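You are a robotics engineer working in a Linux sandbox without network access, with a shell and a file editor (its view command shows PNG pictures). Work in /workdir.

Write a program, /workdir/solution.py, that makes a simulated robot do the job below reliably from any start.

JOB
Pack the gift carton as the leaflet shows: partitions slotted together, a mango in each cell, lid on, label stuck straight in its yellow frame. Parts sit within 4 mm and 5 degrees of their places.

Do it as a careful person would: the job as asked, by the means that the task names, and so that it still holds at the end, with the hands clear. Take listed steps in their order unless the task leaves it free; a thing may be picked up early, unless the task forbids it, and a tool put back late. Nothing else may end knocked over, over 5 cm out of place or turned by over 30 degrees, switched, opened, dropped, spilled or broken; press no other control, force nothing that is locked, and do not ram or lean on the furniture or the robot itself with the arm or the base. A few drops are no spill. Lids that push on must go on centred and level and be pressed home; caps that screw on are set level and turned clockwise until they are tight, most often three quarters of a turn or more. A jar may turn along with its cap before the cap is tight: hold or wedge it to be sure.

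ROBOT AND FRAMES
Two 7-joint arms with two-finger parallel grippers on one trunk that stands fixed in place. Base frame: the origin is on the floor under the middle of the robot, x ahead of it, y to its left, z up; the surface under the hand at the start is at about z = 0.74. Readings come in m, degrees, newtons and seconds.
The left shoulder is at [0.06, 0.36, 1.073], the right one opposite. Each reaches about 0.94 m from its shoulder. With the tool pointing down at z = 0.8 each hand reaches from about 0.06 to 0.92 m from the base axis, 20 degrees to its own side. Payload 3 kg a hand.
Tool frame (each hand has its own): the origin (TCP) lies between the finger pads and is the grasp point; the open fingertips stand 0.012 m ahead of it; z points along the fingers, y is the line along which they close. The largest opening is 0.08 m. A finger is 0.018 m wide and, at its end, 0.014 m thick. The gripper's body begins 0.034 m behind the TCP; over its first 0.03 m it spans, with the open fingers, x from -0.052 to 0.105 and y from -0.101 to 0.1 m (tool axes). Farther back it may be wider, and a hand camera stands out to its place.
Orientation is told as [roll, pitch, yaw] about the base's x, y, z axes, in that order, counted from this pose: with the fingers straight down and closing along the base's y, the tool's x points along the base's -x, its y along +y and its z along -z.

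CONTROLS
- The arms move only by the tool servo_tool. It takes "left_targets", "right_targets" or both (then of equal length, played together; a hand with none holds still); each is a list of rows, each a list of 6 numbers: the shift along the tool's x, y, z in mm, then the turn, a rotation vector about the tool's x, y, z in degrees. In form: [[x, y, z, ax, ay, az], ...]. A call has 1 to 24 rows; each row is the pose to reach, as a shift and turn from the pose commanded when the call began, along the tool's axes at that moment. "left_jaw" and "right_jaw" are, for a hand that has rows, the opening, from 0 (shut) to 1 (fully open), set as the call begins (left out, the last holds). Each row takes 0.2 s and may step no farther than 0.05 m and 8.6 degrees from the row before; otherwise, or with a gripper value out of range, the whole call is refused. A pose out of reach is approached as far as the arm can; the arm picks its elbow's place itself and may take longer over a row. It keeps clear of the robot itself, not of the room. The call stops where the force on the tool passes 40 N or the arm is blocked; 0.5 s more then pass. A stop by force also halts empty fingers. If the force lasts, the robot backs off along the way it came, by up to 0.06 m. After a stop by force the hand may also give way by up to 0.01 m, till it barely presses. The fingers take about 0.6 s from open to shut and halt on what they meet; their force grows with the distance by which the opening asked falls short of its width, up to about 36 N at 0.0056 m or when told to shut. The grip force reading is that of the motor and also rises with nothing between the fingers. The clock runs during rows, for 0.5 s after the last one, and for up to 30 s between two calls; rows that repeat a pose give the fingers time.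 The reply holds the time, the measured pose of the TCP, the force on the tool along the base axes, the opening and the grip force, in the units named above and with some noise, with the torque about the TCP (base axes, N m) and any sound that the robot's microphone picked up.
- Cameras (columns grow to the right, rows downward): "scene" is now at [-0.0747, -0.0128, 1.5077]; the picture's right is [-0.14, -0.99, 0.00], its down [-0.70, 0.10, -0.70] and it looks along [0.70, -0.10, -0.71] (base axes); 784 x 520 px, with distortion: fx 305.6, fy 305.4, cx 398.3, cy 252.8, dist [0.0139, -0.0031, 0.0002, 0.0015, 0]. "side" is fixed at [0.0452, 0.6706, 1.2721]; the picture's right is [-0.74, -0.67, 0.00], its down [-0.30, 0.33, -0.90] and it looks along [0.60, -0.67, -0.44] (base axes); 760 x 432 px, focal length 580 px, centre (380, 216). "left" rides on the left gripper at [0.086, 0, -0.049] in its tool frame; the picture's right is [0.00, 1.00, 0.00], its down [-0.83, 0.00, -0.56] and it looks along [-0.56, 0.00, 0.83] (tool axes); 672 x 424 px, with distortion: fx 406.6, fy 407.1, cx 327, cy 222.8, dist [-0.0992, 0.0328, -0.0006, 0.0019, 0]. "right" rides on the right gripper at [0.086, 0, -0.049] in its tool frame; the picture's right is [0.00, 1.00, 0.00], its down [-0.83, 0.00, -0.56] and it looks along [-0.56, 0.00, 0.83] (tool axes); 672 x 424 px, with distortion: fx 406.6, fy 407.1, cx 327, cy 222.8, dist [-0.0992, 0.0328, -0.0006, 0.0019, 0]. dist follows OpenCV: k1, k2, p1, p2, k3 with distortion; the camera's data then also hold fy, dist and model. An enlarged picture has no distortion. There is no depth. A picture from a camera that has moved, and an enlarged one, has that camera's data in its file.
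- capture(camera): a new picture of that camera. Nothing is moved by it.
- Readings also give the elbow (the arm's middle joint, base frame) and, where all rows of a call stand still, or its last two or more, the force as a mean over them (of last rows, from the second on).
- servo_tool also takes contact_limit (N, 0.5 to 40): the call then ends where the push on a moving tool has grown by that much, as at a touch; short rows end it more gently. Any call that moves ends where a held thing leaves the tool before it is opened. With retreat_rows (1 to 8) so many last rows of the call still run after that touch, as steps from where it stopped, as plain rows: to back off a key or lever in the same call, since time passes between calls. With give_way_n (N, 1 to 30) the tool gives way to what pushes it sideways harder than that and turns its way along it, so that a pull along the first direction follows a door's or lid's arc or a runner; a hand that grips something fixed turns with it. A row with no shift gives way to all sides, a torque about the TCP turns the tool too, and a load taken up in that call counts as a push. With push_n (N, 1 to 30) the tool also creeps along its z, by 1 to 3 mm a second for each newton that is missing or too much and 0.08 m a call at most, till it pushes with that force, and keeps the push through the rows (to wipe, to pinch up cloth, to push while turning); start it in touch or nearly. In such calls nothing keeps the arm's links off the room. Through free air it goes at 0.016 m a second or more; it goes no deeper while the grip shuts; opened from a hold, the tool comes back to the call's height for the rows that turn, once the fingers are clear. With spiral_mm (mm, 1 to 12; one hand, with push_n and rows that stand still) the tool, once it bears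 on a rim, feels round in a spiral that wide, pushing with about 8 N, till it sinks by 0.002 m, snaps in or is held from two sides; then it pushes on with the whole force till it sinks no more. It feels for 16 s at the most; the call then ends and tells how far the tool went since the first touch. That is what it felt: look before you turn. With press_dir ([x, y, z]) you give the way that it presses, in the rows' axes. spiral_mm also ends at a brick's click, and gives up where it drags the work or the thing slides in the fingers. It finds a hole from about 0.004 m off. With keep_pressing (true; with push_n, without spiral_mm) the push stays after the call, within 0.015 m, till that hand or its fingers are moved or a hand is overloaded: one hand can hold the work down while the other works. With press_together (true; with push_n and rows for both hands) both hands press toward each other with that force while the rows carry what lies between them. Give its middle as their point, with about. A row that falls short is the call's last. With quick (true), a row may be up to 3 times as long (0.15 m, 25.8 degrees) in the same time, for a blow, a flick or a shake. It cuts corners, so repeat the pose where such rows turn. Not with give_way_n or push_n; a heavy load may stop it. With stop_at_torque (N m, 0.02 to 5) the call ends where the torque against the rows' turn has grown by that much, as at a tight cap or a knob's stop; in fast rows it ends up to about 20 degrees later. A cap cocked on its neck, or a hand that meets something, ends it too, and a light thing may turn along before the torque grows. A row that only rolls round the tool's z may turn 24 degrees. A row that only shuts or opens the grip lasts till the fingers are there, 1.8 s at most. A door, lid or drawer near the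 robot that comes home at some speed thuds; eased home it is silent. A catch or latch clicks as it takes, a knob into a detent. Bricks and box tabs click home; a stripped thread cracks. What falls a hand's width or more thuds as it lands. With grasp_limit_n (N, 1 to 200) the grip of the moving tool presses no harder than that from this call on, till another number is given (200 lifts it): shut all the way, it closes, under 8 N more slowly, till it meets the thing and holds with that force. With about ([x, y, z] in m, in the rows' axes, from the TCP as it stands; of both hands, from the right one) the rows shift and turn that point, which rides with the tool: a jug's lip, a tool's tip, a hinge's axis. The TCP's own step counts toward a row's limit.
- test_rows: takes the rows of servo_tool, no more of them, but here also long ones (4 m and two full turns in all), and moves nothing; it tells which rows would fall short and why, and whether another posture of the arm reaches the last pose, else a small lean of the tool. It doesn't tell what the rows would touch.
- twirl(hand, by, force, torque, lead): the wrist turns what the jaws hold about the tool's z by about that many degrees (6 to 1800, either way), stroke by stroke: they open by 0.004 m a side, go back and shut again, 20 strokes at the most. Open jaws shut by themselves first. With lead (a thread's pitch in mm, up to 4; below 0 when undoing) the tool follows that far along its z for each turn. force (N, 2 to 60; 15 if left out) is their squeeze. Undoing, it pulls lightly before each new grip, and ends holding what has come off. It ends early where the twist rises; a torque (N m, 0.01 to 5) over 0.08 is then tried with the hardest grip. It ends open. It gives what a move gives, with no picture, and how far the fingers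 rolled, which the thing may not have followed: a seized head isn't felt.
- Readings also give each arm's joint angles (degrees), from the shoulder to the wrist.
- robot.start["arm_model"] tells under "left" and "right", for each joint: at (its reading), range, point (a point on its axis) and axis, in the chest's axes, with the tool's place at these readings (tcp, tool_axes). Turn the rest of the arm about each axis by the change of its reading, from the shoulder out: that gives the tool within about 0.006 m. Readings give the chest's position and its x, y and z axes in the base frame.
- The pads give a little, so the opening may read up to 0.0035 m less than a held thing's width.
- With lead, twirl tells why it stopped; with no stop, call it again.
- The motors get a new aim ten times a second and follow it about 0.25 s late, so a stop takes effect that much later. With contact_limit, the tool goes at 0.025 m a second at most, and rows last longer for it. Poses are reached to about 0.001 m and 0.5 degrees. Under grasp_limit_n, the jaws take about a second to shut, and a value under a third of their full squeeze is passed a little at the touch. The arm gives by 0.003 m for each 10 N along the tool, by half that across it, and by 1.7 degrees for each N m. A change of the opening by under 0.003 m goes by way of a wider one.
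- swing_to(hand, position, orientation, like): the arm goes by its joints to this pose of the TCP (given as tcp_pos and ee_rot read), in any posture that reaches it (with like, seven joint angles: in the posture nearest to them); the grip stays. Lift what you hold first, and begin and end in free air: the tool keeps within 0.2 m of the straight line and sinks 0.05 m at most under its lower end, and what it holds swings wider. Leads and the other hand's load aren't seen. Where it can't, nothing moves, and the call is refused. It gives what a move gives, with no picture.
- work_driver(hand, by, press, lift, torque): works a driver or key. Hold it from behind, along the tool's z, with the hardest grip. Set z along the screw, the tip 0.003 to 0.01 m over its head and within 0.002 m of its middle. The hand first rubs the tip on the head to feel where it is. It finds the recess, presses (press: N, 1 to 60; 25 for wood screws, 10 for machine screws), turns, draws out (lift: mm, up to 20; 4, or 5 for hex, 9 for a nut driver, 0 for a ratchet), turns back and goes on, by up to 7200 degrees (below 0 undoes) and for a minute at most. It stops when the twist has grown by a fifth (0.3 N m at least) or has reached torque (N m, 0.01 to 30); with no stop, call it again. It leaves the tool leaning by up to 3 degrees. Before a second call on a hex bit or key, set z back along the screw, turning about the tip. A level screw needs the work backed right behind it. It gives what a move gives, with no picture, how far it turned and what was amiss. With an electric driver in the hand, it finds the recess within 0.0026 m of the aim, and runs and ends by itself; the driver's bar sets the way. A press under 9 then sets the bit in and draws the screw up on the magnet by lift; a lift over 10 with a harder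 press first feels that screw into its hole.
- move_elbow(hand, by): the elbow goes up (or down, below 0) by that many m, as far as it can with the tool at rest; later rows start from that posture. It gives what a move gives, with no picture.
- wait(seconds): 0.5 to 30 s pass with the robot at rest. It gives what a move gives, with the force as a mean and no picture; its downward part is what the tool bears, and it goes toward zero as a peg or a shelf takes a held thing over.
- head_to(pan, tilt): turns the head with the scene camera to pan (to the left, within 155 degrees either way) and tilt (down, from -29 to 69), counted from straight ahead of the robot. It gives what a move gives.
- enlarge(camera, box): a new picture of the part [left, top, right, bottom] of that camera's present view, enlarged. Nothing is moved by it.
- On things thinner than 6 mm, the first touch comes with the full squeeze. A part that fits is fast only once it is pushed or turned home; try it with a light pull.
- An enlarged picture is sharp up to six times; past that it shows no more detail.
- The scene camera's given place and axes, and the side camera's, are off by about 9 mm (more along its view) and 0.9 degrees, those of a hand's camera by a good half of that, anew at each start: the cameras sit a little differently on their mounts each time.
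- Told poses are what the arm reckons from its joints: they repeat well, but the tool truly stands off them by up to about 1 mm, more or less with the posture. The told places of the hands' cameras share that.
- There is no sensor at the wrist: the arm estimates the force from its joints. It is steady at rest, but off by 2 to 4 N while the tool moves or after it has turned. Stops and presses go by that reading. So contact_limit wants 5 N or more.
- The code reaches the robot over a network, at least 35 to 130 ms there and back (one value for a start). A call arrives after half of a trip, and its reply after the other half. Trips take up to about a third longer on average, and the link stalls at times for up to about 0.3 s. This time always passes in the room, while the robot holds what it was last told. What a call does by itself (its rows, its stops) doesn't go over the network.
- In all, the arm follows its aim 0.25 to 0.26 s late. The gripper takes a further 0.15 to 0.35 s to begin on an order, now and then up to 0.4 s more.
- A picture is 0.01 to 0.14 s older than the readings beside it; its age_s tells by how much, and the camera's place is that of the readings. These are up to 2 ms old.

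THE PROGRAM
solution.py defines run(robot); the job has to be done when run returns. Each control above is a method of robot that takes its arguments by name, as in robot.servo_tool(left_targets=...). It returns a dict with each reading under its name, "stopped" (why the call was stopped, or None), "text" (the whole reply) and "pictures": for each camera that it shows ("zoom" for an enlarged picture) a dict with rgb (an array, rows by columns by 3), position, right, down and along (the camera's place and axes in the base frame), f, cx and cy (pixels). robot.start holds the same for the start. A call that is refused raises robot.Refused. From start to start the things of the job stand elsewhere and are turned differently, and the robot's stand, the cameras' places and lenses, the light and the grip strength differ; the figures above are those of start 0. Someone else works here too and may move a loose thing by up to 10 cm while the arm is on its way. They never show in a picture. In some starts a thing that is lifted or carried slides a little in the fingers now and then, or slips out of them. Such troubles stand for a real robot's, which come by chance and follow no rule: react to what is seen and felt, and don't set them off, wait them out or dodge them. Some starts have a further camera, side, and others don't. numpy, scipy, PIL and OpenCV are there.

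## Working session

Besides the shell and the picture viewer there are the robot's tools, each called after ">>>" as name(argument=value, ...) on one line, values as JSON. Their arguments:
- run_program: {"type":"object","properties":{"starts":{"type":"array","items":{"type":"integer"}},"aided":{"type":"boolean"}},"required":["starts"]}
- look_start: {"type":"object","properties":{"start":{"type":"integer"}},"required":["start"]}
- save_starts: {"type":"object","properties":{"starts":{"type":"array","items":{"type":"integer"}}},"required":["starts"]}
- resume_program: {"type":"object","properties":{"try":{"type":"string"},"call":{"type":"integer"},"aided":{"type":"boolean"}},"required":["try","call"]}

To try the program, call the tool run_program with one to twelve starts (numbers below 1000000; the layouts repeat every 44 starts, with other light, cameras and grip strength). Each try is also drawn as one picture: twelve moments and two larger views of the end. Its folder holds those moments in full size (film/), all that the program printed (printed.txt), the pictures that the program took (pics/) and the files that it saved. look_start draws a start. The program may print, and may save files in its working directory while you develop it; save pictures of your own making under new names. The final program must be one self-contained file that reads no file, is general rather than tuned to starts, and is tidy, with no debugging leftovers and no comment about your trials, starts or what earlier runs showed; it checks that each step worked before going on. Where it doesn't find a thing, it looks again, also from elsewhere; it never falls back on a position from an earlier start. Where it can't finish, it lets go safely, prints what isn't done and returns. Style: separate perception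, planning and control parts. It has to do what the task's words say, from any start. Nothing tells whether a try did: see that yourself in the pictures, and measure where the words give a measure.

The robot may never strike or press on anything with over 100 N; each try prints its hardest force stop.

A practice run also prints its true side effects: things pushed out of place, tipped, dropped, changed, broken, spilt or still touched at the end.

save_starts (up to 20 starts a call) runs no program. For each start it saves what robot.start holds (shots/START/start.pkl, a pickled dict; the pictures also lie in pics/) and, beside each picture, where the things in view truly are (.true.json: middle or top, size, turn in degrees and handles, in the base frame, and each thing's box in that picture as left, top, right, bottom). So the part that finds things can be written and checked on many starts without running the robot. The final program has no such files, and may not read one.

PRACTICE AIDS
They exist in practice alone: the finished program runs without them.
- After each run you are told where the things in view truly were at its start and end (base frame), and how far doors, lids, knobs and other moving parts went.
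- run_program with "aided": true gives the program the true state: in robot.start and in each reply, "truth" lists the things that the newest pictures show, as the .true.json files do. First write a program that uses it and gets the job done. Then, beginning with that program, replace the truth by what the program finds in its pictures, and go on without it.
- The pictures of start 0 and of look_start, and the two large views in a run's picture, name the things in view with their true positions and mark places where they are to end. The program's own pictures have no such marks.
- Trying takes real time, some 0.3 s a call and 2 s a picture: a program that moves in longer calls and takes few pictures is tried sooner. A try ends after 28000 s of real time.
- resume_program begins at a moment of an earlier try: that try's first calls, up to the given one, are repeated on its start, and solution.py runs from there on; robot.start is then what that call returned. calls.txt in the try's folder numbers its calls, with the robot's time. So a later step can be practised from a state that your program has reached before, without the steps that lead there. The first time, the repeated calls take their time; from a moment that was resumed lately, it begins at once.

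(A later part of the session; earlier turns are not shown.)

```bash
cd /workdir; cat src/d_partition.py src/d_stray.py src/e_lid.py
```

```text
def is_brown(colours):
    red, green, blue = np.moveaxis(colours, -1, 0)
    return (blue < 0.8 * red) & (green < 0.97 * red) & (green > 0.5 * red) & (green - blue < 0.4 * red)


def partition_corner(length):
    """The edge between a standing partition's top and the end face that its x points to."""
    x, y = length / 2, PARTITION_THICKNESS / 2
    return Outline.of([((x, -y / 2, 0), (x, y / 2, 0), X)], 0.0003, channel=BLUE)


def partition_top(length):
    x, y = length / 2, PARTITION_THICKNESS / 2
    return Outline.of([((-x, side * y, 0), (x, side * y, 0), side * Y) for side in (1, -1)], 0.006)


def find_partitions(view, near, radius, yaw, z=BOARD_Z + PARTITION_HEIGHT):
    """(pose of the top's middle, length) of each partition that stands within radius, about along yaw."""
    cell = 0.0007
    half = (radius + TWO_SLOT / 2, radius)
    origins = [Pose.level(at_height(near, z), yaw + change) for change in np.arange(-6, 6.1, 0.5)]
    scores = []
    for origin in origins:
        top = ndimage.uniform_filter(np.log(np.nan_to_num(view.overhead(view.red, origin, half, cell)) + 10), (5, 2))
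        ridge = np.clip((top - np.maximum(np.roll(top, 5, 1), np.roll(top, -5, 1))) / 0.3, -0.5, 1)
        scores.append(ndimage.uniform_filter(ridge, (round(ONE_SLOT / cell), 2), mode="constant"))
    scores = np.array(scores)
    found = []
    while scores.max() > 0.7:
        index, row, column = np.unravel_index(np.argmax(scores), scores.shape)
        scores[:, :, max(0, column - 20):column + 20] = 0
        pose = origins[index].then(Pose.level(np.array([row, column, 0]) * cell - [*half, 0]))
        if pose.local(view.camera.at)[0] < 0:
            pose = pose.nudged([0, 0, 0, 0, 0, 180])
        pose, _ = fit_pose([view], partition_top(ONE_SLOT), pose, (0, 2, 0, 0, 0, 1), (3, 2))
        colours = np.nan_to_num(view.overhead(view.rgb, pose, (0.15, cell), cell)).mean(1) + 1
        red, _, blue = np.median(colours, 0)
        line = colours[:, RED] / red
        rise = ndimage.gaussian_filter1d(line, 1.5, order=1)[:100]
        far_end = np.argmax(rise)
        notches = 1 - line / ndimage.grey_closing(line, 15)
        slots = [far_end + round((TWO_SLOT / 2 + side * SLOT_OFFSET) / cell) for side in (1, -1)]
        length = TWO_SLOT if min(notches[slot - 6:slot + 7].max() for slot in slots) > 0.12 else ONE_SLOT
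        if rise[far_end] > 0.03 and 0.4 < blue / red < 0.85:
            found.append((pose.then(Pose.level(X * (far_end * cell - 0.15 + length / 2))), length))
    return found


def refine_partition(view, pose, length):
    """The standing partition seen from above its gripped end; None if it is not there."""
    pose, support = fit_pose([view], partition_top(length), pose, (0, 3, 0, 0, 0, 1), (12, 6, 3))
    return locate_corner(view, pose, length) if support > 0.45 else None


def locate_corner(view, pose, length):
    """The pose slid along its x to where the corner shows, or None."""
    pose, support = fit_pose([view], partition_corner(length), pose, (8, 0, 0, 0, 0, 0), (20, 4))
    return pose if support > 0.5 else None


def search_corner(view, pose, length):
    """Like locate_corner, for a partition between loose fingers that may be two centimetres along from the pose."""
    cell, half = 0.0001, (0.022, 0.005)
    strip = np.nan_to_num(view.overhead(view.rgb, pose.then(Pose.level(X * length / 2)), half, cell)) + 1
    column = np.argmax(ndimage.uniform_filter1d((strip[..., RED] * is_brown(strip))[:220].mean(0), 29, mode="constant"))
    line = ndimage.uniform_filter1d(strip, 13, axis=1)[:, column]
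    sharp, soft = (ndimage.gaussian_filter1d(np.log(line.sum(1)), blur, order=1) for blur in (3, 15))
    fading = (soft - sharp) * ndimage.binary_erosion(is_brown(line), iterations=20)
    return pose.then(Pose.level(np.array([np.argmax(fading), column, 0]) * cell - [*half, 0])) if fading.max() > 0.005 else None


def stands_at(view, seat, length):
    """Whether the view shows a partition's top edge at its seat in the carton."""
    line = Outline.of([(-0.45 * length * X, 0.45 * length * X, Y)], 0.004, PARTITION_THICKNESS)
    pose, support = fit_pose([view], line, seat, (0, 2, 0, 0, 0, 1), (4, 2))
    return support > 0.6 and np.abs(seat.local(pose.point(line.points))[:, 1]).max() < 0.003


def corner_shows(view, pose, length):
    """Whether the colour steps right across a held partition within 3 mm of where the pose has the corner."""
    cell, half = 0.0001, (0.018, 0.001)
    strip = view.overhead(np.log(view.rgb + 10), pose.then(Pose.level(X * length / 2)), half, cell)
    bands = np.array([band.mean(1) for band in np.array_split(np.nan_to_num(strip), 3, axis=1)])
    sharp, soft = (ndimage.gaussian_filter1d(bands, blur, axis=1, order=1) for blur in (2, 10))
    steps = np.sum((sharp - soft) * unit(np.mean(sharp - soft, 0) + 1e-9), -1).min(0)
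    along = np.arange(len(steps)) * cell - half[0]
    return steps[np.abs(along) < 0.003].max() > max(0.005, 0.5 * steps[(-0.014 < along) & (along < 0.004)].max())


def straight_edges(view):
    """Lines of sight through both ends of each long straight edge in the picture."""
    lens = np.array([[view.focal[0], 0, view.centre[0]], [0, view.focal[1], view.centre[1]], [0, 0, 1]])
    light = cv2.undistort(np.sqrt(view.red / view.red.max()) * 255, lens, view.distortion)
    ends = cv2.createLineSegmentDetector(quant=1.0).detect(light.astype(np.uint8))[0]
    ends = np.zeros((0, 2, 2)) if ends is None else ends.reshape(-1, 2, 2)
    ends = ends[np.linalg.norm(ends[:, 0] - ends[:, 1], axis=1) > 45]
    return np.dstack([(ends - view.centre) / view.focal, np.ones(ends.shape[:2])]) @ view.camera.axes.T


def edges_in_space(views):
    """End points of the edges, not too steep and low over the table, that two of the views may share."""
    found = []
    for pair in itertools.combinations([(view.camera.at, straight_edges(view)) for view in views], 2):
        (eye, sights), (other_eye, other_sights) = pair
        sights, other_sights = np.broadcast_arrays(sights[:, None], other_sights[None])
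        plane, other_plane = (unit(np.cross(s[..., 0, :], s[..., 1, :])) for s in (sights, other_sights))
        way = np.cross(plane, other_plane)
        ends = np.concatenate([
            a + s * ((p @ (b - a))[..., None] / np.einsum("...ij,...j->...i", s, p))[..., None]
            for a, b, s, p in ((eye, other_eye, sights, other_plane), (other_eye, eye, other_sights, plane))], 2)
        along = np.einsum("...ij,...j->...i", ends, unit(way))
        shared = (np.minimum(along[..., :2].max(-1), along[..., 2:].max(-1))
                  - np.maximum(along[..., :2].min(-1), along[..., 2:].min(-1)))
        keep = ((np.linalg.norm(way, axis=-1) > 0.15) & (np.abs(unit(way)[..., 2]) < 0.6) & (shared > 0.04)
                & (np.ptp(along, axis=-1) < TWO_SLOT + 0.01)
                & np.all((ends[..., 2] > TABLE_Z - 0.004) & (ends[..., 2] < RIM_Z + 0.07), -1))
        found += [points[[np.argmin(order), np.argmax(order)]] for points, order in zip(ends[keep], along[keep])]
    return np.reshape(found, (-1, 2, 3))


class EdgeEvidence:
    """How well lines in space lie on edges, of either sense, in several views; known lines count as unseen."""

    def __init__(self, views, known):
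        self.views, self.tensors = views, []
        for view in views:
            light = cv2.GaussianBlur(np.log(view.rgb + 15), (0, 0), 0.9)
            down, right = np.gradient(light, axis=(0, 1))
            unknown = np.ones(view.red.shape, np.uint8)
            for start, end in known:
                pixels = view.project(np.linspace(start, end, 12))
                cv2.polylines(unknown, [np.round(pixels).astype(np.int32)], False, 0, 8)
            products = [(a * b).mean(-1) * unknown for a, b in ((right, right), (right, down), (down, down))]
            tensor = cv2.GaussianBlur(np.dstack(products), (0, 0), 1.3)
            tensor[unknown == 0] = math.nan
            self.tensors.append(tensor)

    def support(self, starts, ends, count):
        """From 0 to 1 for each line."""
        points = starts[:, None] + (ends - starts)[:, None] * np.linspace(0.02, 0.98, count)[:, None]
        scores = []
        for view, tensor in zip(self.views, self.tensors):
            pixels = view.project(points)
            x, y = np.moveaxis(unit(np.gradient(pixels, axis=1) + 1e-9), -1, 0)
            xx, xy, yy = np.moveaxis(sample(tensor, pixels), -1, 0)
            across, along = y * y * xx - 2 * x * y * xy + x * x * yy, x * x * xx + 2 * x * y * xy + y * y * yy
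            step = np.maximum(np.sqrt(np.abs(across)) - 1.5 * np.sqrt(np.abs(along)), 0)
            scores.append(np.nan_to_num(step / (step + 0.015), nan=0.25))
        return np.mean(scores, (0, 2))

    def of_cards(self, middles, axes, length):
        """The support of each card's four edges; its x runs along it and its z across."""
        along, across = axes[..., 0] * length / 2, axes[..., 2] * PARTITION_HEIGHT / 2
        long, short = ([self.support(middles + side * out - half, middles + side * out + half, count)
                        for side in (1, -1)] for out, half, count in ((across, along, 24), (along, across, 6)))
        return 0.6 * np.sqrt(np.prod(long, 0)) + 0.2 * np.sum(short, 0)


def cards_on_edge(edge, length):
    """Middles and axes of the cards, rolled every way, that have this piece of line in a long edge."""
    along = unit(edge[1] - edge[0])
    level = unit(np.cross(UP, along))
    spare = max(0.0, length - np.linalg.norm(edge[1] - edge[0])) / 2
    rolls, shifts = (grid.reshape(-1, 1) for grid in np.meshgrid(
        np.radians(np.arange(0, 360, 6)), np.linspace(-spare, spare, 2 * math.ceil(spare / 0.012) + 1)))
    across = np.cos(rolls) * level + np.sin(rolls) * np.cross(along, level)
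    axes = np.stack([np.broadcast_to(along, across.shape), np.cross(across, along), across], -1)
    return edge.mean(0) + shifts * along + across * PARTITION_HEIGHT / 2, axes


def settle_card(evidence, middle, axes, length):
    """Shakes the card, less and less, toward the best support; returns its middle's pose and that support."""
    random = np.random.default_rng(0)
    for size in np.geomspace(1, 0.15, 10):
        changes = random.normal(size=(150, 6)) * size * [0.004, 0.001, 0.001, 3, 0.6, 0.6]
        scores = evidence.of_cards(middle + changes[:, :3] @ axes.T, axes @ turn(changes[:, 3:]), length)
        change = changes[np.argsort(scores)[-8:]].mean(0)
        middle, axes = middle + axes @ change[:3], axes @ turn(change[3:])
    return Pose(middle, axes), evidence.of_cards(middle[None], axes[None], length)[0]


def lies_on(edges, lines, tolerance):
    """For each edge, whether both its ends are that close to one of the lines."""
    gaps = np.linalg.norm(np.cross(edges[:, None] - lines[None, :, :1], unit(lines[:, 1:] - lines[:, :1])), axis=-1)
    return (gaps.max(-1) < tolerance).any(1)


def long_edges(top, length):
    return top.point([[[x * length / 2, 0, z] for x in (-1, 1)] for z in (0, -PARTITION_HEIGHT)])


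def plain_card_share(views, top, length):
    """How much of a partition's face shows as plain brown card, in the views that face it."""
    face = top.point([[[x, 0, -z] for x in np.linspace(-0.45, 0.45, 16) * length] for z in (0.012, 0.026, 0.04)])
    shares, weights = [], []
    for view in views:
        colours = sample(cv2.blur(view.rgb, (3, 3)), view.project(face)).reshape(-1, 3) + 1
        colours = colours[np.isfinite(colours[:, RED])]
        if len(colours):
            even = np.abs(np.log(colours[:, RED] / np.median(colours[:, RED]))) < 0.25
            shares.append(np.mean(is_brown(colours) & even))
            weights.append(len(colours) * unit(top.local(view.camera.at))[1] ** 2)
    return np.average(shares, weights=weights) if shares else 0.0


def slot_support(evidence, top, length):
    """How well the slots show where a partition of that length has them."""
    places, rise = ((-SLOT_OFFSET, SLOT_OFFSET), -0.014) if length == TWO_SLOT else ((0.0,), -0.038)
    flanks = np.array([[x + side * 0.002, 0, rise] for x in places for side in (1, -1)])
    return max(evidence.support(*(top.point(flanks + [shift, 0, z]) for z in (-0.009, 0.009)), 6).mean()
               for shift in np.linspace(-0.004, 0.004, 9))


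def rests_on_table(top, length):
    return TABLE_Z - 0.006 < long_edges(top, length)[..., 2].min() < RIM_Z + 0.01


def find_fallen_partition(views, length, walls):
    """Pose of the top's middle of a partition that lies or leans anyhow, or None.

    walls are the top edges of what is known to stand there.
    """
    feet = walls * [1, 1, 0] + UP * (BOARD_Z + FLOOR_Z) / 2
    evidence, edges = EdgeEvidence(views, [*walls, *feet]), edges_in_space(views)
    support = evidence.support(edges[:, 0], edges[:, 1], 16) if len(edges) else np.zeros(0)
    edges = edges[np.argsort(-support)][:np.sum(support > 0.4)]
    to_top = Pose.level(UP * PARTITION_HEIGHT / 2)
    guesses = []
    while len(edges):
        middles, axes = cards_on_edge(edges[0], length)
        scores = evidence.of_cards(middles, axes, length)
        for best in np.argsort(-scores)[:20:4]:
            card = Pose(middles[best], axes[best])
            if rests_on_table(card.then(to_top), length):
                guesses.append((scores[best] * plain_card_share(views, card.then(to_top), length), card))
        edges = edges[~lies_on(edges, edges[:1], 0.003)]
    found, tried = [], []
    for score, card in sorted(guesses, key=lambda guess: -guess[0]):
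        if score > 0.25 and len(tried) < 8 and all(np.linalg.norm(card.at - other) > 0.015 for other in tried):
            tried.append(card.at)
            card, outline = settle_card(evidence, *card, length)
            tops = [card.nudged([0, 0, 0, flip, 0, 0]).then(to_top) for flip in (0, 180)]
            slots = [slot_support(evidence, top, length) + 0.1 * top.axes[2, 2] for top in tops]
            top = tops[np.argmax(slots)]
            if rests_on_table(top, length) and outline > 0.45:
                found.append((outline * plain_card_share(views, top, length) * (0.5 + np.ptp(slots)), top))
    if globals().get('DEBUG'): return found
    score, top = max(found, key=lambda candidate: candidate[0], default=(0, None))
    return top if score > 0.3 else None


def find_lid(view, near, radius, z=BOARD_Z + LID_DEPTH):
    """Pose of the middle of the lid's top, by its yellow frame and band; None if not seen."""
    frame, score = find_rectangle(view, ndimage.maximum_filter(np.log(view.red + 20), 2), FRAME_SIZE,
                                  at_height(near, z), radius, np.arange(0, 180, 4), 0.002, 0.25, 1.0)
    lid, support = fit_pose([view], FRAME, frame.then(Pose.level(-FRAME_OFFSET * X)), (10, 10, 15, 4, 4, 5), (6, 3, 2))
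    both = [lid, lid.nudged([0, 0, 0, 0, 0, 180], FRAME_OFFSET * X)]
    band = [[0.008 - LID_SIZE[0] / 2, y, 0] for y in np.linspace(-0.11, 0.11, 45) if abs(y) > 0.06]
    lights = [sample(view.red, view.project(lid.point([band]))) for lid in both]
    if score < 0.3 or support < 0.8 or any(np.isnan(light).all() for light in lights):
        return None
    lights = [np.nanmedian(light) for light in lights]
    return both[np.argmax(lights)] if max(lights) > 1.5 * min(lights) else None


def refine_lid(view, lid):
    lid, support = fit_pose([view], FRAME, lid, (10, 10, 10, 3, 3, 5), (12, 6, 3, 2))
    return lid if support > 0.75 else None


def locate_held_lid(view, lid):
    """The lid in the fingers, where it can only have slid or tipped along the pads; None if unclear."""
    lid, support = fit_pose([view], FRAME, lid, (0.7, 5, 3, 3, 0.7, 0.5), (25, 12, 6, 3))
    return lid if support > 0.5 else None


def find_label(view, near, radius, z, outline):
    """Pose of the label lying flat at the height z; None if not seen."""
    label, score = find_rectangle(view, ndimage.grey_closing(np.log(view.red + 20), 9), np.subtract(LABEL_SIZE, 0.002),
                                  at_height(near, z), radius, np.arange(0, 180, 3), 0.001, 0.3)
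    ends = [np.median(np.nan_to_num(view.overhead(view.rgb, label.then(Pose.level(X * side * 0.016)),
                                                  (0.003, 0.03), 0.001)), (0, 1)) + 1 for side in (1, -1)]
    redness = [1 - end[GREEN] / end[RED] for end in ends]
    if score < 0.3 or max(redness) < 0.35 or min(redness) > 0.2:
        return None
    label = label.nudged([0, 0, 0, 0, 0, 180 * np.argmax(redness)])
    label, support = fit_pose([view], outline, label, (5, 5, 0, 0, 0, 3), (10, 5, 2))
    return label if support > 0.6 else None


class Pinch(NamedTuple):
    """How the label sits in the fingers."""
    free: float         # its length beyond the fingertips
    aside: float        # of the fingers from its middle line
    skew: float         # of the tool about its closing line


def locate_held_label(view, tool, skew):
    """The pinch, from a view of the label's white back; None if it is not in the fingers."""
    tip = tool.then(Pose.level(UP * FINGERTIP))
    label = tip.then(Pose(np.zeros(3), turn(Y * skew) @ turn(-X * 90)))
    outline = LABEL._replace(channel=BLUE).only((LABEL.points[:, 1] < 0.01) | (np.abs(LABEL.points[:, 0]) > 0.013))
    label, support = fit_pose([view], outline, label.shifted(label.axes @ Y * (LABEL_SIZE[1] / 2 - LABEL_FREE)),
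                              (3, 6, 1, 4, 1, 4), (16, 8, 4, 2))
    aside, along, _ = label.local(tip.at)
    ahead = tip.axes.T @ -label.axes[:, 1]
    return Pinch(along + LABEL_SIZE[1] / 2, -aside, math.degrees(math.atan2(ahead[0], ahead[2]))) if support > 0.6 else None


def step_up(image, edge, view, length):
    """Where along the pose's y the image brightens most over the whole length of its x, and by how much."""
    cell, reach = 0.00025, 0.012
    strip = ndimage.grey_opening(np.nan_to_num(view.overhead(image, edge, (length / 2, reach), cell)), (1, 13))
    rise = np.percentile(ndimage.gaussian_filter(strip, (2, 1.5), order=(0, 1)), 20, axis=0)
    return np.argmax(rise) * cell - reach, rise.max()


def locate_landed_label(view, lid):
    """The pose, relative to its place, of a label whose free end is down on the lid; None if unclear."""
    lid, support = fit_pose([view], FRAME.only(FRAME.points[:, 1] < 0), lid, ON_LEVEL, (24, 12, 6, 3))
    place = lid.then(Pose.level([FRAME_OFFSET, 0, 0.0005]))
    white = np.minimum(view.red, view.rgb[..., BLUE])
    ends = [place.then(Pose.level([-0.006, -LABEL_SIZE[1] / 2, 0], yaw)) for yaw in np.arange(-6, 6.1, 0.5)]
    (y, clear), end = max(((step_up(white, end, view, 0.026), end) for end in ends), key=lambda fit: fit[0][1])
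    side = end.then(Pose.level([0.006 - LABEL_SIZE[0] / 2, y + 0.004, 0], -90))
    x, side_clear = step_up(white, side, view, 0.005)
    label = end.then(Pose.level([0.006 + x, y + LABEL_SIZE[1] / 2, 0]))
    return place.inverse().then(label) if support > 0.4 and min(clear, side_clear) > 2 else None
```

```bash
cd /workdir; cat src/g_plan.py
```

```text
# ======================================================================================
# Planning
# ======================================================================================

POINTING_DOWN = np.diag([-1.0, 1.0, -1.0])
OUTWARD = {"left": 1, "right": -1}
REACH = 0.70            # the most that stretch() may be
WRIST_RANGE = 150       # either way from easy_yaw()
EASY_POSTURE = [0, -22, 0, 145, 0, 57, 0]      # joint angles
TRAVEL_Z = 0.945        # at this height a hand passes over the work, even with a drooping partition
MANGO_CARRY_Z = 0.875
LID_CARRY_Z = 0.915

PARTITION_GRIP = (0.066, 0.008)     # from the gripped end and under the top edge
PARTITION_WIDTHS = (0.001, 0.005)   # what the opening may read with one between the fingers
HANDOVER_POINT = np.array([0.52, 0.0, 1.02])
MANGO_GRIP_RISE = 0.008
MANGO_OPENING = 0.068
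LABEL_LEAN = -50        # of the fingers that pick the label; they then slope down toward the stand
LABEL_DRAG = 0.001      # the glue on the finger draws the label along by about this as it lets go


def tool_at(point, yaw=0.0, lean=(0, 0, 0)):
    return Pose(np.array(point, float), turn(lean) @ turn(UP * yaw) @ POINTING_DOWN)


def lifted(pose, z):
    return pose._replace(at=at_height(pose.at, z))


def bearing(side, point):
    x, y, _ = point - SHOULDERS[side]
    return math.degrees(math.atan2(y, x))


def easy_yaw(side, point):
    """The tool's yaw in the middle of the wrist's range."""
    return bearing(side, point) - 45 * OUTWARD[side]


def yaw_and_lean(side, tool):
    """Undoes tool_at; the yaw is counted the way the wrist has to turn."""
    hinge = np.cross(tool.axes[:, 2], UP)
    lean = hinge / max(np.linalg.norm(hinge), 1e-9) * math.degrees(math.acos(np.clip(-tool.axes[2, 2], -1, 1)))
    yaw = Pose(tool.at, turn(-lean) @ tool.axes @ POINTING_DOWN).yaw
    middle = easy_yaw(side, tool.at)
    return middle + wrap(yaw - middle), lean


def stretch(side, tool):
    """Distance from the shoulder to the wrist."""
    along = tool.axes[:, 2]
    flange = tool.at - 0.207 * along - SHOULDERS[side]
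    return np.linalg.norm(flange - 0.088 * unit(flange - (flange @ along) * along))


def leaned(side, tool, pivot=None):
    """The tool leaning about pivot (else its TCP) just enough to be in reach."""
    pivot = np.zeros(3) if pivot is None else tool.local(pivot)
    hinge = unit(np.cross(tool.at - SHOULDERS[side], UP)) @ tool.axes
    options = [tool.nudged([0, 0, 0, *(hinge * angle)], pivot) for angle in range(31)]
    return next((option for option in options if stretch(side, option) <= REACH), options[-1])


def viewpoint(side, target, yaw, distance):
    """Tool pose from which the hand's camera sees the target, clear of the fingers."""
    tool = tool_at(target, yaw)
    return leaned(side, tool.shifted(-tool.axes @ (distance * np.array([-0.5, 0, 0.866]) + CAMERA_IN_TOOL)), target)


def parking(side):
    return tool_at([0.45, 0.5 * OUTWARD[side], 1.05])


def nearer_side(point):
    return min(SHOULDERS, key=lambda side: apart(point, SHOULDERS[side]))


def straight_path(side, start, goal, step):
    (yaw, lean), (last_yaw, last_lean) = yaw_and_lean(side, start), yaw_and_lean(side, goal)
    count = max(1, math.ceil(np.linalg.norm(goal.at - start.at) / step),
                math.ceil((abs(last_yaw - yaw) + np.linalg.norm(last_lean - lean)) / 7.8))
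    return [tool_at(start.at + (goal.at - start.at) * share, yaw + (last_yaw - yaw) * share,
                    lean + (last_lean - lean) * share) for share in np.arange(1, count + 1) / count]


def search_spots(near):
    """Points to look at: near, then the rest of the table from there outward."""
    grid = [np.array([x, y, near[2]]) for x in (0.44, 0.63, 0.82) for y in np.linspace(-0.6, 0.6, 7)]
    return [near] + sorted(grid, key=lambda spot: apart(spot, near))


def partition_seat(carton, offset, side):
    """Top of the two-slot partition (offset None) or of a cross one, x toward the hand's camera."""
    height = FLOOR_Z + PARTITION_HEIGHT - RIM_Z
    if offset is None:
        return carton.then(Pose.level([0, 0, height], 180))
    return carton.then(Pose.level([offset, 0, height], 90 * OUTWARD[side]))


def partition_length(offset):
    return TWO_SLOT if offset is None else ONE_SLOT


def partition_grip(partition, length, inset=PARTITION_GRIP[0]):
    return partition.then(tool_at([length / 2 - inset, 0, -PARTITION_GRIP[1]], 180))


def sides_for_seat(carton, offset):
    """The left hand, which is nearer to the rack, and the right, or the right alone."""
    grip = partition_grip(partition_seat(carton, offset, "left"), partition_length(offset))
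    return ["left", "right"] if stretch("left", grip) < REACH - 0.01 else ["right"]


def squaring_lane(rack):
    """Where a partition can stand on the bare board, between the rack and the carton."""
    return rack.then(Pose.level([0.03, 0.016, 0]))


def between_fingers(tool, partition):
    """The standing partition's pose in the tool's frame, once the pads have centred it."""
    x, _, z = tool.local(partition.at)
    return Pose(np.array([x, 0, z]), np.diag([1.0, -1.0, -1.0]))


def partition_entry(seat, length):
    """Poses of the partition: the near end dips in first and finds its wall, then the far end follows."""
    corner = np.array([length / 2, 0, -PARTITION_HEIGHT])
    steps = [(-4, 66, 2.5), (-4, 58, 2.5), (-4, 53, 2.5), (-1, 53, 2.5), (1.5, 53, 2.5), (1.3, 53, 1.2), (1, 53, 0),
             (0.5, 49, 0), (0.5, -4, 0)]
    return [seat.nudged([along, 0, up, 0, tilt, 0], corner) for along, up, tilt in steps]


def standing_walls(carton, seats, standing):
    """Top edges of the carton, of the partitions at these seats, and of the (pose, length) ones in the rack."""
    corners = carton.point(np.array([[1, 1, 0], [1, -1, 0], [-1, -1, 0], [-1, 1, 0]]) * [*CARTON_SIZE, 0] / 2.02)
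    seated = [(partition_seat(carton, offset, "left"), partition_length(offset)) for offset in seats]
    return np.array([*zip(corners, np.roll(corners, 1, 0)), *(long_edges(*card)[0] for card in seated + standing)])


def obstacle_tops(bench, walls, mangoes, rack):
    """Points on top of what a low hand may meet: walls, mangoes, the rack's pegs and the leaflet."""
    dome = unit(np.array(list(itertools.product(np.linspace(-1, 1, 7), np.linspace(-1, 1, 5), (0.2, 1)))))
    pegs = [rack.point([[x, y, PEG_HEIGHT - PARTITION_HEIGHT] for y in (0.008, -0.078)]) for x in (PEG_OFFSET, -PEG_OFFSET)]
    leaflet = bench.point([[0.25, y, 0.1] for y in (-0.25, 0.25)])
    return np.vstack([*(np.linspace(*line, 60) for line in (*walls, *pegs, leaflet)),
                      *(mango.point(dome * [*MANGO_SIZE, MANGO_SIZE[1]] / 2) for mango in mangoes)])


def clearance(tool, opening, width, obstacles):
    """How near an upright gripper comes to the obstacles while it shuts from the opening to the width."""
    x, y, z = tool.local(obstacles).T
    y = np.abs(y)
    thickness = 0.014 + 0.27 * (FINGERTIP - z)
    fingers = [np.abs(x) - 0.01, width / 2 - y, y - opening / 2 - thickness, z - FINGERTIP]
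    body = [np.abs(x) - 0.034, y - 0.102, z + 0.034]
    camera = [np.abs(x - 0.07) - 0.036, y - 0.03, z + 0.034]
    return min(np.max(part, 0).min() for part in (fingers, body, camera))


def within_range(side, tool):
    return (stretch(side, tool) < REACH + 0.005
            and abs(yaw_and_lean(side, tool)[0] - easy_yaw(side, tool.at)) < WRIST_RANGE)


class Grab(NamedTuple):
    """A way to grip a fallen partition."""
    side: str
    tool: Pose
    opening: float
    width: float        # to which the fingers will shut
    partition: Pose     # x toward the end that is gripped
    inset: float        # from that end


def is_steep(partition):
    return abs(partition.axes[2, 1]) < math.sin(math.radians(50))


def grab_at(side, partition, length, inset, play):
    """A steep partition is pinched by its top; a flat one is spanned from edge to edge."""
    along, normal, up = partition.axes.T
    if is_steep(partition):
        across = unit(np.cross(UP, along))
        upright = Pose(partition.at, np.transpose([along, across, np.cross(along, across)]))
        slant = (PARTITION_GRIP[1] + FINGERTIP) * (up @ across) / (up @ upright.axes[:, 2])
        tool = partition_grip(upright.shifted(-across * slant / 2), length, inset)
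        return Grab(side, tool, abs(slant) + PARTITION_THICKNESS + 2 * play, 0.0, partition, inset)
    edges = partition.point([[length / 2 - inset, 0, z] for z in (0, -PARTITION_HEIGHT)])
    tool = tool_at(at_height(edges.mean(0), edges[:, 2].min() + FINGERTIP - 0.005), partition.yaw + 180)
    width = np.ptp(tool.local(edges)[:, 1])
    return Grab(side, tool, width + 2 * play, width, partition, inset)


def best_grab(sides, partition, length, obstacles):
    """The grab with the most room round it, or None."""
    def room(grab):
        return min(clearance(grab.tool, grab.opening, grab.width, obstacles), 0.006) + (grab.opening - grab.width) / 2

    if is_steep(partition) and partition.axes[2, 2] < 0:
        return None
    insets = (0.066, 0.055, 0.08, 0.04, 0.095, 0.11, 0.026, 0.014) if is_steep(partition) else (0.045, 0.035, 0.06, 0.025, 0.075, 0.014)
    grabs = [grab_at(side, partition.nudged([0, 0, 0, 0, 0, flip]), length, inset, play)
             for side in sides for inset in insets for flip in (0, 180) for play in (0.008, 0.005)]
    grabs = [grab for grab in grabs if within_range(grab.side, grab.tool)
             and clearance(grab.tool, grab.opening, grab.width, obstacles) > 0.002]
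    return max(grabs, key=lambda grab: (grab.side == sides[0], round(room(grab), 3)), default=None)


def best_shove(partition, length, obstacles, homeward):
    """(left tool pose, shift) that slides a hemmed-in partition lengthwise, toward the robot or away; or None.

    Shut fingers push a partition that rises high by its end, and drag a low one by pressing on it.
    """
    if (partition.axes[0, 0] > 0) == homeward:
        partition = partition.nudged([0, 0, 0, 0, 0, 180])
    way, across, _ = turn(UP * partition.yaw).T
    shift = way * (0.08 if homeward else 0.05)
    low, high = sorted(long_edges(partition, length), key=lambda edge: edge[0, 2])
    tools = []
    for share, (yaw, back, overlap) in itertools.product((0.55, 0.7, 0.4), ((90, 26, 7), (-90, 26, 7), (180, 17, 11))):
        line = low + share * (high - low)
        if high[0, 2] > BOARD_Z + 0.028:
            tips = [line[0] + (across * aside - way * back - UP * 3) / 1000 for aside in (0, overlap, -overlap)]
        else:
            tips = [line.mean(0) - way * aside for aside in (0, 0.02, -0.02)]
        tools += [leaned("left", tool_at(tip + UP * FINGERTIP, partition.yaw + yaw)) for tip in tips]

    def room(tool):
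        return min(0.003, *(clearance(tool.shifted(shift * share), 0, 0, obstacles) for share in (0, 0.5, 1)))

    tool = max((tool for tool in tools if within_range("left", tool)), key=room, default=None)
    return (tool, shift) if tool and room(tool) > 0 else None


def handover(grab, held, length):
    """Tool poses of the hand that spans a partition and of the one that is to pinch it, and the pinch's inset.

    The two lean equally toward each other, each with its camera at an end of the partition.
    """
    giver = held.inverse()
    back = unit(giver.axes[:, 2] * [0, -1, -1])
    up, left = unit(back + UP), unit(back - UP) * OUTWARD[grab.side]
    partition = Pose(HANDOVER_POINT, np.array([np.cross(left, up), left, up]))
    inset = min(PARTITION_GRIP[0], length - grab.inset - 0.125)
    return partition.then(giver), partition_grip(partition.nudged([0, 0, 0, 0, 0, 180]), length, inset), inset


def cell_pose(carton, cell):
    """Where a mango's middle belongs."""
    return carton.then(Pose.level([*cell, FLOOR_Z + MANGO_RISE - RIM_Z]))


def wall_tops(carton):
    """Points along the top edges of the seated partitions."""
    return np.vstack([partition_seat(carton, offset, "left").point(np.linspace(-0.11 * X, 0.11 * X, 110))
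                      for offset in SEATS])


def beside_carton(carton, point, margin):
    return bool(np.all(np.abs(carton.local(point)[:2]) < np.divide(CARTON_SIZE, 2) + margin))


def mango_grip(side, mango, carton):
    """Where there is room, the hand faces so that the stem will point the leaflet's way."""
    point = mango.at + UP * MANGO_GRIP_RISE
    if beside_carton(carton, point, 0.105):
        point[2] = max(point[2], RIM_Z - 0.032)     # the gripper's body stays over the rim
    wanted = mango.yaw + (0 if side == "left" else 180)

    def has_room(yaw):
        camera = tool_at(point, yaw).point(CAMERA_IN_TOOL)
        return (abs(wrap(yaw - easy_yaw(side, point))) < WRIST_RANGE and carton.local(camera)[0] < 0.22
                and (point[2] > RIM_Z or not beside_carton(carton, camera, 0.03)))

    yaw = next(filter(has_room, (wanted, wanted + 180)), facing_yaw(side, mango))
    return leaned(side, tool_at(point, yaw))


def against_carton(grip, carton):
    """Whether the fingers would meet the carton's wall from outside at this grip on a mango."""
    rim = np.vstack([np.linspace(*line, 120) for line in standing_walls(carton, [], [])])
    return not beside_carton(carton, grip.at, 0) and clearance(grip, MANGO_OPENING, 0.05, rim) < 0


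def mango_roll(side, middle, yaw, way):
    """(tool pose, shift) for shut fingers on top of a mango; it rolls about half as far as they go."""
    return leaned(side, tool_at(middle + UP * (MANGO_RISE + FINGERTIP) - 0.4 * way, yaw)), 2.2 * way


def way_off_carton(mango, carton):
    """A short roll that takes a mango away from the carton."""
    at, half = carton.local(mango.at), np.array([*CARTON_SIZE, 0]) / 2
    outward = carton.axes @ (at - np.clip(at, -half, half))
    return mango.axes[:, 1] * math.copysign(0.018, outward @ mango.axes[:, 1])


def facing_yaw(side, thing):
    """The tool's yaw along the thing's x, either way round, that has the camera on the robot's side."""
    middle = bearing(side, thing.at) - 30 * OUTWARD[side]
    return middle + wrap(thing.yaw - middle, 180)


def mango_release(side, carton, cell, stem_ahead=True):
    """The fingers do not fit into a cell beside a mango, so they open just over its walls."""
    walls = RIM_Z if cell[0] else FLOOR_Z + PARTITION_HEIGHT
    place = cell_pose(carton, cell).point(Y * (-MANGO_CENTROID if stem_ahead else MANGO_CENTROID))
    return tool_at(at_height(place, walls + FINGERTIP + 0.0015), carton.yaw - 90 * OUTWARD[side])


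def side_for_cell(carton, cell):
    """The left hand, which is nearer to the mangoes, unless it has to stretch too far."""
    return min(SHOULDERS, key=lambda side: max(REACH, stretch(side, mango_release(side, carton, cell))))


def leaned_over_walls(side, tool):
    tool = leaned(side, tool)
    return tool.shifted(UP * FULL_OPENING / 2 * abs(tool.axes[2, 1]))


def handover_spots(carton):
    """Patches of table in front of the board that both hands reach."""
    return [Pose.level(at_height(carton.point([-0.24, y, 0]), TABLE_Z), carton.yaw) for y in (0, 0.08, -0.08)]


def lid_seat(carton):
    return carton.shifted(UP * (CLOSED_Z - RIM_Z))


def lid_rest(carton):
    """A free place for the lid, square to the carton."""
    return level_at(carton.then(Pose.level([-0.07, -0.3, 0])), BOARD_Z + LID_DEPTH)


def wrist_strain(side, grip, lid, goal):
    """How far the wrist gets from the middle of its range in bringing the lid to the goal."""
    return max(abs(yaw_and_lean(side, tool)[0] - easy_yaw(side, tool.at))
               for tool in (grip, goal.then(lid.inverse().then(grip))))


def lid_grip(side, lid, goal):
    """Across the handle, facing so that the wrist has the range to turn the lid straight."""
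    return min((lid.then(tool_at(UP * HANDLE_RISE, yaw)) for yaw in (90, -90)),
               key=lambda grip: wrist_strain(side, grip, lid, goal))


def lid_needs_two_turns(side, lid, goal):
    return wrist_strain(side, lid_grip(side, lid, goal), lid, goal) > WRIST_RANGE + 5


def lid_entry(seat):
    """Poses of the lid: one corner dips first and hooks over the carton's, then the lid is laid level."""
    corner = np.array([LID_SIZE[0] / 2, -LID_SIZE[1] / 2, -LID_DEPTH])
    steps = [(4, 34, 4), (4, 26, 4), (4, 19, 4), (1, 19, 4), (-1.2, 19, 4), (-1.2, 19, 2), (-1.2, 19, 0), (-0.6, 15, 0)]
    return [seat.nudged([out, -out, up, tilt * 0.7, tilt * 0.7, 0], corner) for out, up, tilt in steps]


def label_skew(side, label):
    """How far the tool has to turn about its closing line to reach the label."""
    return next((skew for skew in range(20)
                 if stretch(side, finger_at(label, 36, 20, LABEL_LEAN, skew, 0.05)) < REACH), 20)


def finger_at(label, y, z, lean, skew, offset):
    """Tool pose that has a fingertip at (y, z) mm in the label's frame.

    That fingertip's inner edge lies offset / 2 from the TCP along the tool's y.
    """
    tool = label.then(tool_at(np.array([0, y, z]) / 1000, 0, X * lean)).nudged([0, 0, 0, 0, -skew, 0])
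    return tool.then(Pose.level([0, -offset / 2, -FINGERTIP]))


def label_scoop(label, skew, opening):
    """Tool poses: the lower finger passes under the tab and lifts it, without pushing it along."""
    steps = [(36, -18), (27, -18), (19, -18), (19, -13), (19, -9), (18.7, -5), (18.2, -1), (17.7, 2.5), (17.2, 5.5)]
    return [finger_at(label, y, z, LABEL_LEAN, skew, opening) for y, z in steps]


def label_pinch(label, skew, opening):
    return finger_at(label, 17.2, 5.5, LABEL_LEAN, skew, opening)


def label_showing(lid):
    """Tool pose that turns the held label's back up, over a dark part of the lid."""
    return tool_at(lid.point([FRAME_OFFSET, 0, 0.19]), 0, X * 55)


def label_roll_on(place, pinch):
    """Tool poses: the free edge is set down on its line, and the label is rolled on from there."""
    edge = place.then(Pose.level([pinch.aside, -LABEL_SIZE[1] / 2, 0]))
    steps = [(0.40, 0.94, -25), (0.58, 0.82, -25), (0.76, 0.63, -25), (0.81, 0.50, -22), (0.85, 0.39, -18),
             (0.87, 0.28, -12), (0.855, 0.22, -6), (0.835, 0.21, 0)]      # in free lengths, and the lean
    return [finger_at(edge, 1000 * y * pinch.free, 1000 * z * pinch.free, lean, pinch.skew, 0) for y, z, lean in steps]


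def label_release(place, pinch):
    """(opening, tool pose) pairs: one finger draws away from under the tab, then the other comes down on it."""
    edge = place.then(Pose.level([pinch.aside, -LABEL_SIZE[1] / 2, 0]))
    steps = [(0.005, 11), (0.011, 11), (0.017, 11), (0.023, 9), (0.028, 5), (0.034, 1.5)]
    return [(opening, finger_at(edge, 835 * pinch.free, height + 0.16 * abs(pinch.skew), 0, pinch.skew, -opening))
            for opening, height in steps]


def label_presses(label):
    return [label.then(tool_at([x, y, FINGERTIP])) for y, xs in ((0, (-1, 1)), (-0.021, (1, -1)), (0.021, (-1, 1)))
            for x in np.multiply(xs, 0.011)]
```

```bash
cd /workdir; sed -n 1,330p src/h_control.py
```

```text
# ======================================================================================
# Control
# ======================================================================================

class Trouble(Exception):
    """Something did not go as planned; the step may be tried again."""


def require(condition, trouble):
    if not condition:
        raise Trouble(trouble)
    return condition


class Hand:
    """One arm with its gripper and camera."""

    def __init__(self, robot, side):
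        self.robot, self.side = robot, side
        self.mount = np.zeros(6)
        self.taken_at = None        # tool pose at which the thing in the fingers was gripped
        self.least_width = 0.0
        self.read(robot.start)

    def read(self, reply):
        angles = Rotation.from_euler("xyz", reply[self.side + "_ee_rot"], degrees=True)
        self.tool = Pose(np.array(reply[self.side + "_tcp_pos"], float), angles.as_matrix() @ POINTING_DOWN)
        self.width = reply[self.side + "_gripper_width"]

    def servo(self, poses, opening=None, **limits):
        """One call of the servo; returns why it was stopped, if it was."""
        changes = [self.tool.inverse().then(pose) for pose in poses]
        limits[self.side + "_targets"] = [
            [*(change.at * 1000).tolist(), *Rotation.from_matrix(change.axes).as_rotvec(degrees=True).tolist()]
            for change in changes]
        if opening is not None:
            limits[self.side + "_jaw"] = min(1.0, opening / FULL_OPENING)
        reply = self.robot.servo_tool(**limits)
        self.read(reply)
        if self.taken_at is not None and (self.width < self.least_width or "left the tool" in str(reply["stopped"])):
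            self.release(0.012)
            raise Trouble("it slipped out of the fingers")
        return reply["stopped"]

    def follow(self, poses, opening=None, **limits):
        """Runs through the poses; returns why it was stopped, if it was."""
        poses = [*poses, poses[-1]]
        while poses:
            count = len(poses) if len(poses) <= 22 else 20
            stopped = self.servo(poses[:count], opening, **limits)
            if stopped:
                return stopped
            poses = poses[count:]
        return None

    def trace(self, poses, opening=None):
        stopped = self.follow(poses, opening)
        require(not stopped, f"the {self.side} arm was stopped: {stopped}")

    def go(self, goal, step=0.04, opening=None):
        self.trace(straight_path(self.side, self.tool, goal, step), opening)

    def settle(self, goal):
        """Goes to the goal and takes out what is left of the error."""
        self.go(goal, 0.02)
        self.go(goal)
        require(np.linalg.norm(self.tool.at - goal.at) < 0.003, f"the {self.side} arm fell short")

    def rise(self, z=TRAVEL_Z, step=0.04):
        if self.tool.at[2] < z - 0.005:
            self.go(lifted(self.tool, z), step)

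    def travel(self, goal, opening=None, height=TRAVEL_Z):
        """Goes to the goal, over the top of the work."""
        if apart(self.tool.at, goal.at) > 0.02:
            self.rise(height)
        if goal.at[2] < height:
            self.go(lifted(goal, height), opening=opening)
        self.go(goal, opening=opening)

    def feel(self, goal, force):
        """Goes slowly toward the goal until it touches something; returns the distance left."""
        self.follow(straight_path(self.side, self.tool, goal, 0.005), contact_limit=force)
        return np.linalg.norm(self.tool.at - goal.at)

    def take(self, grip, force, widths):
        """Comes down on the grip from just above and shuts the fingers on a thing of such a width."""
        self.go(grip.shifted(UP * 0.045))
        require(self.feel(grip, 8) < 0.003, "the fingers met something on their way down")
        self.go(grip)
        self.shut(force, widths)

    def shut(self, force, widths):
        self.servo([self.tool], 0.0, grasp_limit_n=force)
        require(widths[0] < self.width < widths[1], "the fingers did not close on it")
        self.taken_at, self.least_width = self.tool, widths[0]

    def release(self, by):
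        self.taken_at = None
        self.servo([self.tool], self.width + by)

    def lower(self, place, force=6):
        """Lowers what it holds until it rests, about at this tool pose."""
        self.travel(place.shifted(UP * 0.05))
        self.feel(place.shifted(-UP * 0.012), force)

    def set_down(self, place):
        self.lower(place)
        self.release(0.016)
        self.rise()

    def view(self):
        return View(self.robot.capture(camera=self.side)["pictures"][self.side], self.mount)

    def look(self, target, yaw=0.0, distance=0.33):
        self.travel(viewpoint(self.side, target, yaw, distance))
        return self.view()

    def park(self):
        if np.linalg.norm(self.tool.at - parking(self.side).at) > 0.02:
            self.travel(parking(self.side))
            # Move by move, the elbow wanders and the shoulder winds up; this undoes both.
            self.read(self.robot.swing_to(hand=self.side, position=parking(self.side).at.tolist(),
                                          orientation=[0, 0, 0], like=EASY_POSTURE))


class Packer:
    """The job, step by step. A step that is tried again first looks how far it got."""

    def __init__(self, robot):
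        self.robot = robot
        self.hands = {side: Hand(robot, side) for side in SHOULDERS}
        self.carton = None
        self.bench = None           # where the carton stood at first; the other things are looked for round there
        self.lid = None
        self.rack = None            # where the first partition stood, x toward the robot
        self.mangoes = []           # seen, but not packed yet
        self.setbacks = 0           # in the present step

    def run(self):
        steps = [
            ("finding the carton", self.get_bearings, 3),
            ("the two-slot partition", lambda: self.fit_partition(None), 9),
            ("the far cross partition", lambda: self.fit_partition(SLOT_OFFSET), 9),
            ("the near cross partition", lambda: self.fit_partition(-SLOT_OFFSET), 9),
            ("a mango in each cell", self.pack_mangoes, 12),
            ("centring the mangoes", self.centre_mangoes, 3),
            ("the lid", self.close_lid, 6),
            ("the label", self.stick_label, 4),
        ]
        while steps and self.persist(*steps[0]):
            steps.pop(0)
        self.clear_hands()
        print("Not done: " + ", ".join(name for name, _, _ in steps) if steps else "The carton is packed.")

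    def attempt(self, name, action):
        try:
            action()
            return True
        except (Trouble, self.robot.Refused) as trouble:
            print(f"{name}: {trouble}")
            return False

    def persist(self, name, step, tries):
        for self.setbacks in range(tries):
            if self.attempt(name, step):
                return True
            self.mangoes = []
            for hand in self.hands.values():
                self.let_go(hand)
            self.clear_hands()
        return False

    def let_go(self, hand):
        """Puts what the hand holds back where it came from and lifts the hand clear."""
        if hand.taken_at is not None:
            self.attempt("putting it back", lambda: hand.set_down(hand.taken_at))
        if hand.tool.at[2] < TRAVEL_Z - 0.02 or hand.taken_at is not None:
            self.attempt("letting go", lambda: hand.release(0.012))
            self.attempt("lifting the hand", hand.rise)

    def clear_hands(self):
        for hand in self.hands.values():
            self.attempt("clearing the hands", hand.park)

    @property
    def sidestep(self):
        """After a setback, close looks are taken from a little aside, out of a glare or a shadow."""
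        return (0.0, 0.04, -0.04)[self.setbacks % 3]

    def use(self, side):
        """The hand of that side, once the other is out of its way."""
        for hand in self.hands.values():
            if hand.side != side:
                hand.park()
        return self.hands[side]

    def search(self, name, find, near, distance=0.38):
        """What find(view, spot) first finds, looking at near and then all over the table."""
        for spot in search_spots(near):
            found = find(self.use(nearer_side(spot + Y * 0.05)).look(spot, 0, distance), spot)
            if found:
                return found
        raise Trouble(f"{name} is nowhere to be seen")

    # ---- the carton ----

    def get_bearings(self):
        """Finds the carton and, on its rim, how each camera sits on its hand."""
        self.carton = self.search("the carton", lambda view, spot: find_carton(view, spot, 0.2, calibrated=False),
                                  np.array([0.63, 0.0, RIM_Z]), 0.42)
        for side in ("right", "left"):
            hand, views = self.use(side), []
            hand.mount = np.zeros(6)
            for yaw, aside, distance in ((50, 0, 0.35), (0, 0.1, 0.38), (0, -0.1, 0.38), (-45, 0, 0.36), (-90, 0, 0.33)):
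                view = hand.look(self.carton.at + Y * aside, yaw * OUTWARD[side], distance)
                views.append((view, find_carton(view, self.carton.at, 0.05, calibrated=False)))
            views = [(view, carton) for view, carton in views if carton]
            require(len(views) >= 4, "the carton's rim does not show well")
            hand.mount, self.carton = require(calibrate_mount(views), "the views of the carton disagree")
        self.bench = self.carton

    def look_at_carton(self, hand, yaw=None):
        """Brings the carton's pose up to date and returns the view that showed it."""
        yaw = -90 * OUTWARD[hand.side] if yaw is None else yaw
        for distance, aside in ((0.33, 0), (0.42, 0), (0.42, -40 * np.sign(yaw or 1))):
            view = hand.look(self.carton.at, self.carton.yaw + yaw + aside, distance)
            carton = recheck_carton(view, self.carton)
            if carton:
                moved, self.carton = apart(carton.at, self.carton.at), carton
                if moved < 0.02:
                    return view
        if hand.taken_at is None:
            self.carton = self.search("the carton", find_carton, self.carton.at, 0.45)
        raise Trouble("the carton does not show where it was")

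    def carry_over_carton(self, hand, goal, height=TRAVEL_Z):
        """Brings the load near the tool pose goal() and sees that the carton has not moved; returns the view."""
        hand.travel(lifted(goal().nudged([20, 0, 0, 0, 0, 0]), max(height, 0.89)), height=height)
        view = hand.view()
        if not carton_stays(view, self.carton):
            self.look_at_carton(hand, yaw_and_lean(hand.side, hand.tool)[0] - self.carton.yaw)
            hand.travel(lifted(goal(), height), height=height)
            view = hand.view()
        return view

    # ---- the partitions ----

    def fit_partition(self, offset):
        """Slots in the two-slot partition (offset None) or the cross one at that offset."""
        length = partition_length(offset)
        hand, held = self.use(sides_for_seat(self.carton, offset)[0]), None
        if self.setbacks:
            if self.partition_is_in(hand, offset, length):
                return
            hand, held = self.take_fallen_partition(offset, length) or (self.use(hand.side), None)
        held = held or self.take_partition(hand, length)
        for attempt in range(5):
            if self.slot_in(hand, held, offset, length, wary=attempt < 3):
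                hand.release(0.012)
                require(self.partition_is_in(hand, offset, length), "it does not stand in its place")
                return
            hand.rise(step=0.015)
            held = self.square_partition(hand, length)
        raise Trouble("it does not go down")

    def look_at_rack(self, hand, aside=np.zeros(3)):
        """The view, and (pose, length) of each partition that stands in the rack, from the carton outward."""
        spot = self.bench.point([0, 0.2, -0.02]) + aside
        view = hand.look(spot)
        found = [(pose, length) for pose, length in find_partitions(view, spot, 0.09, self.bench.yaw)
                 if not beside_carton(self.carton, view.on_level(pose.at, BOARD_Z), 0.01)]
        return view, sorted(found, key=lambda partition: apart(partition[0].at, self.carton.at))

    def take_partition(self, hand, length):
        """Grips a partition of that length in the rack; returns its pose in the hand."""
        for aside in (np.zeros(3), 0.06 * Y, -0.06 * X):
            for rough in [pose for pose, its_length in self.look_at_rack(hand, aside)[1] if its_length == length]:
                hand.travel(partition_grip(rough, length).nudged([15, 0, -60, 0, 0, 0]), opening=0.018)
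                partition = refine_partition(hand.view(), rough, length)
                if partition:
                    self.rack = self.rack or partition
                    hand.take(partition_grip(partition, length), 200, PARTITION_WIDTHS)
                    return between_fingers(hand.tool, partition)
        raise Trouble("no such partition stands in the rack")

    def survey(self, offset, length, spot):
        """A fallen partition near the spot, if one is missing from the rack, and the obstacles round it."""
        hand, done = self.use("left"), SEATS.index(offset)
        rack_view, standing = self.look_at_rack(hand)
        # Every other time, those that seem to stand are doubted too: one may sit on top of a peg.
        sure = [card for card in standing if self.setbacks % 2 or card[1] != length]
        if sum(card[1] == length for card in sure) >= sum(partition_length(seat) == length for seat in SEATS[done:]):
            return None, None
        views = [hand.look(spot + Y * aside, yaw + 10 * (self.setbacks % 3 - 1), 0.36)
                 for yaw, aside in ((40, 0.03), (0, -0.07), (-90, 0), (-160, 0))]
        self.carton = recheck_carton(views[1], self.carton) or self.carton
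        fallen = find_fallen_partition(views, length, standing_walls(self.carton, SEATS[:done], sure))
        if fallen and fallen.tilt < 12:
            standing = [card for card in standing if abs(fallen.local(card[0].at)[1]) > 0.012]
        mangoes = [mango for view in (rack_view, *views[2:]) for mango in find_mangoes(view, spot, 0.33)]
        walls = standing_walls(self.carton, SEATS[:done], standing)
        return fallen, obstacle_tops(self.bench, walls, mangoes, self.rack)

    def take_fallen_partition(self, offset, length):
        """Returns the hand that has it and its pose there, or None if no fallen partition shows."""
        spots = [(0, 0.07), (0, 0.07), (0, 0.18), (-0.1, 0.1), (0, -0.06)]
        spot = self.bench.point([*spots[(self.setbacks - 1) % len(spots)], -0.03])
        homeward, last = True, None
        for _ in range(5):
            partition, obstacles = self.survey(offset, length, spot)
            if not partition:
                return None
            print('stray', (1000 * partition.point(-UP * 0.026)).round(), round(partition.yaw), 'tilt', round(math.degrees(math.acos(partition.axes[2, 2]))), 'pitch', round(math.degrees(math.asin(partition.axes[2, 0]))))
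            sides = sides_for_seat(self.carton, offset) if is_steep(partition) else list(SHOULDERS)
            grab = best_grab(sides, partition, length, obstacles)
            if grab:
                print('grab', grab.side, grab.inset, round(grab.opening, 3), round(grab.width, 3))
                hand, inset = self.pinch_fallen(grab) if is_steep(partition) else self.hand_over(grab, length)
                return hand, self.square_partition(hand, length, inset)
            require(not beside_carton(self.carton, partition.at, -0.01), "it lies too deep in the carton")
            if last and apart(partition.at, last.at) < 0.008:
                homeward = not homeward
            tool, shift = require(best_shove(partition, length, obstacles, homeward), "there is no room for the fingers")
            print('shove', shift.round(3))
            self.shove(self.use("left"), tool, shift, 0.004)
            spot, last = at_height(partition.at + shift / 2, spot[2]), partition
        raise Trouble("it stays hemmed in")
```

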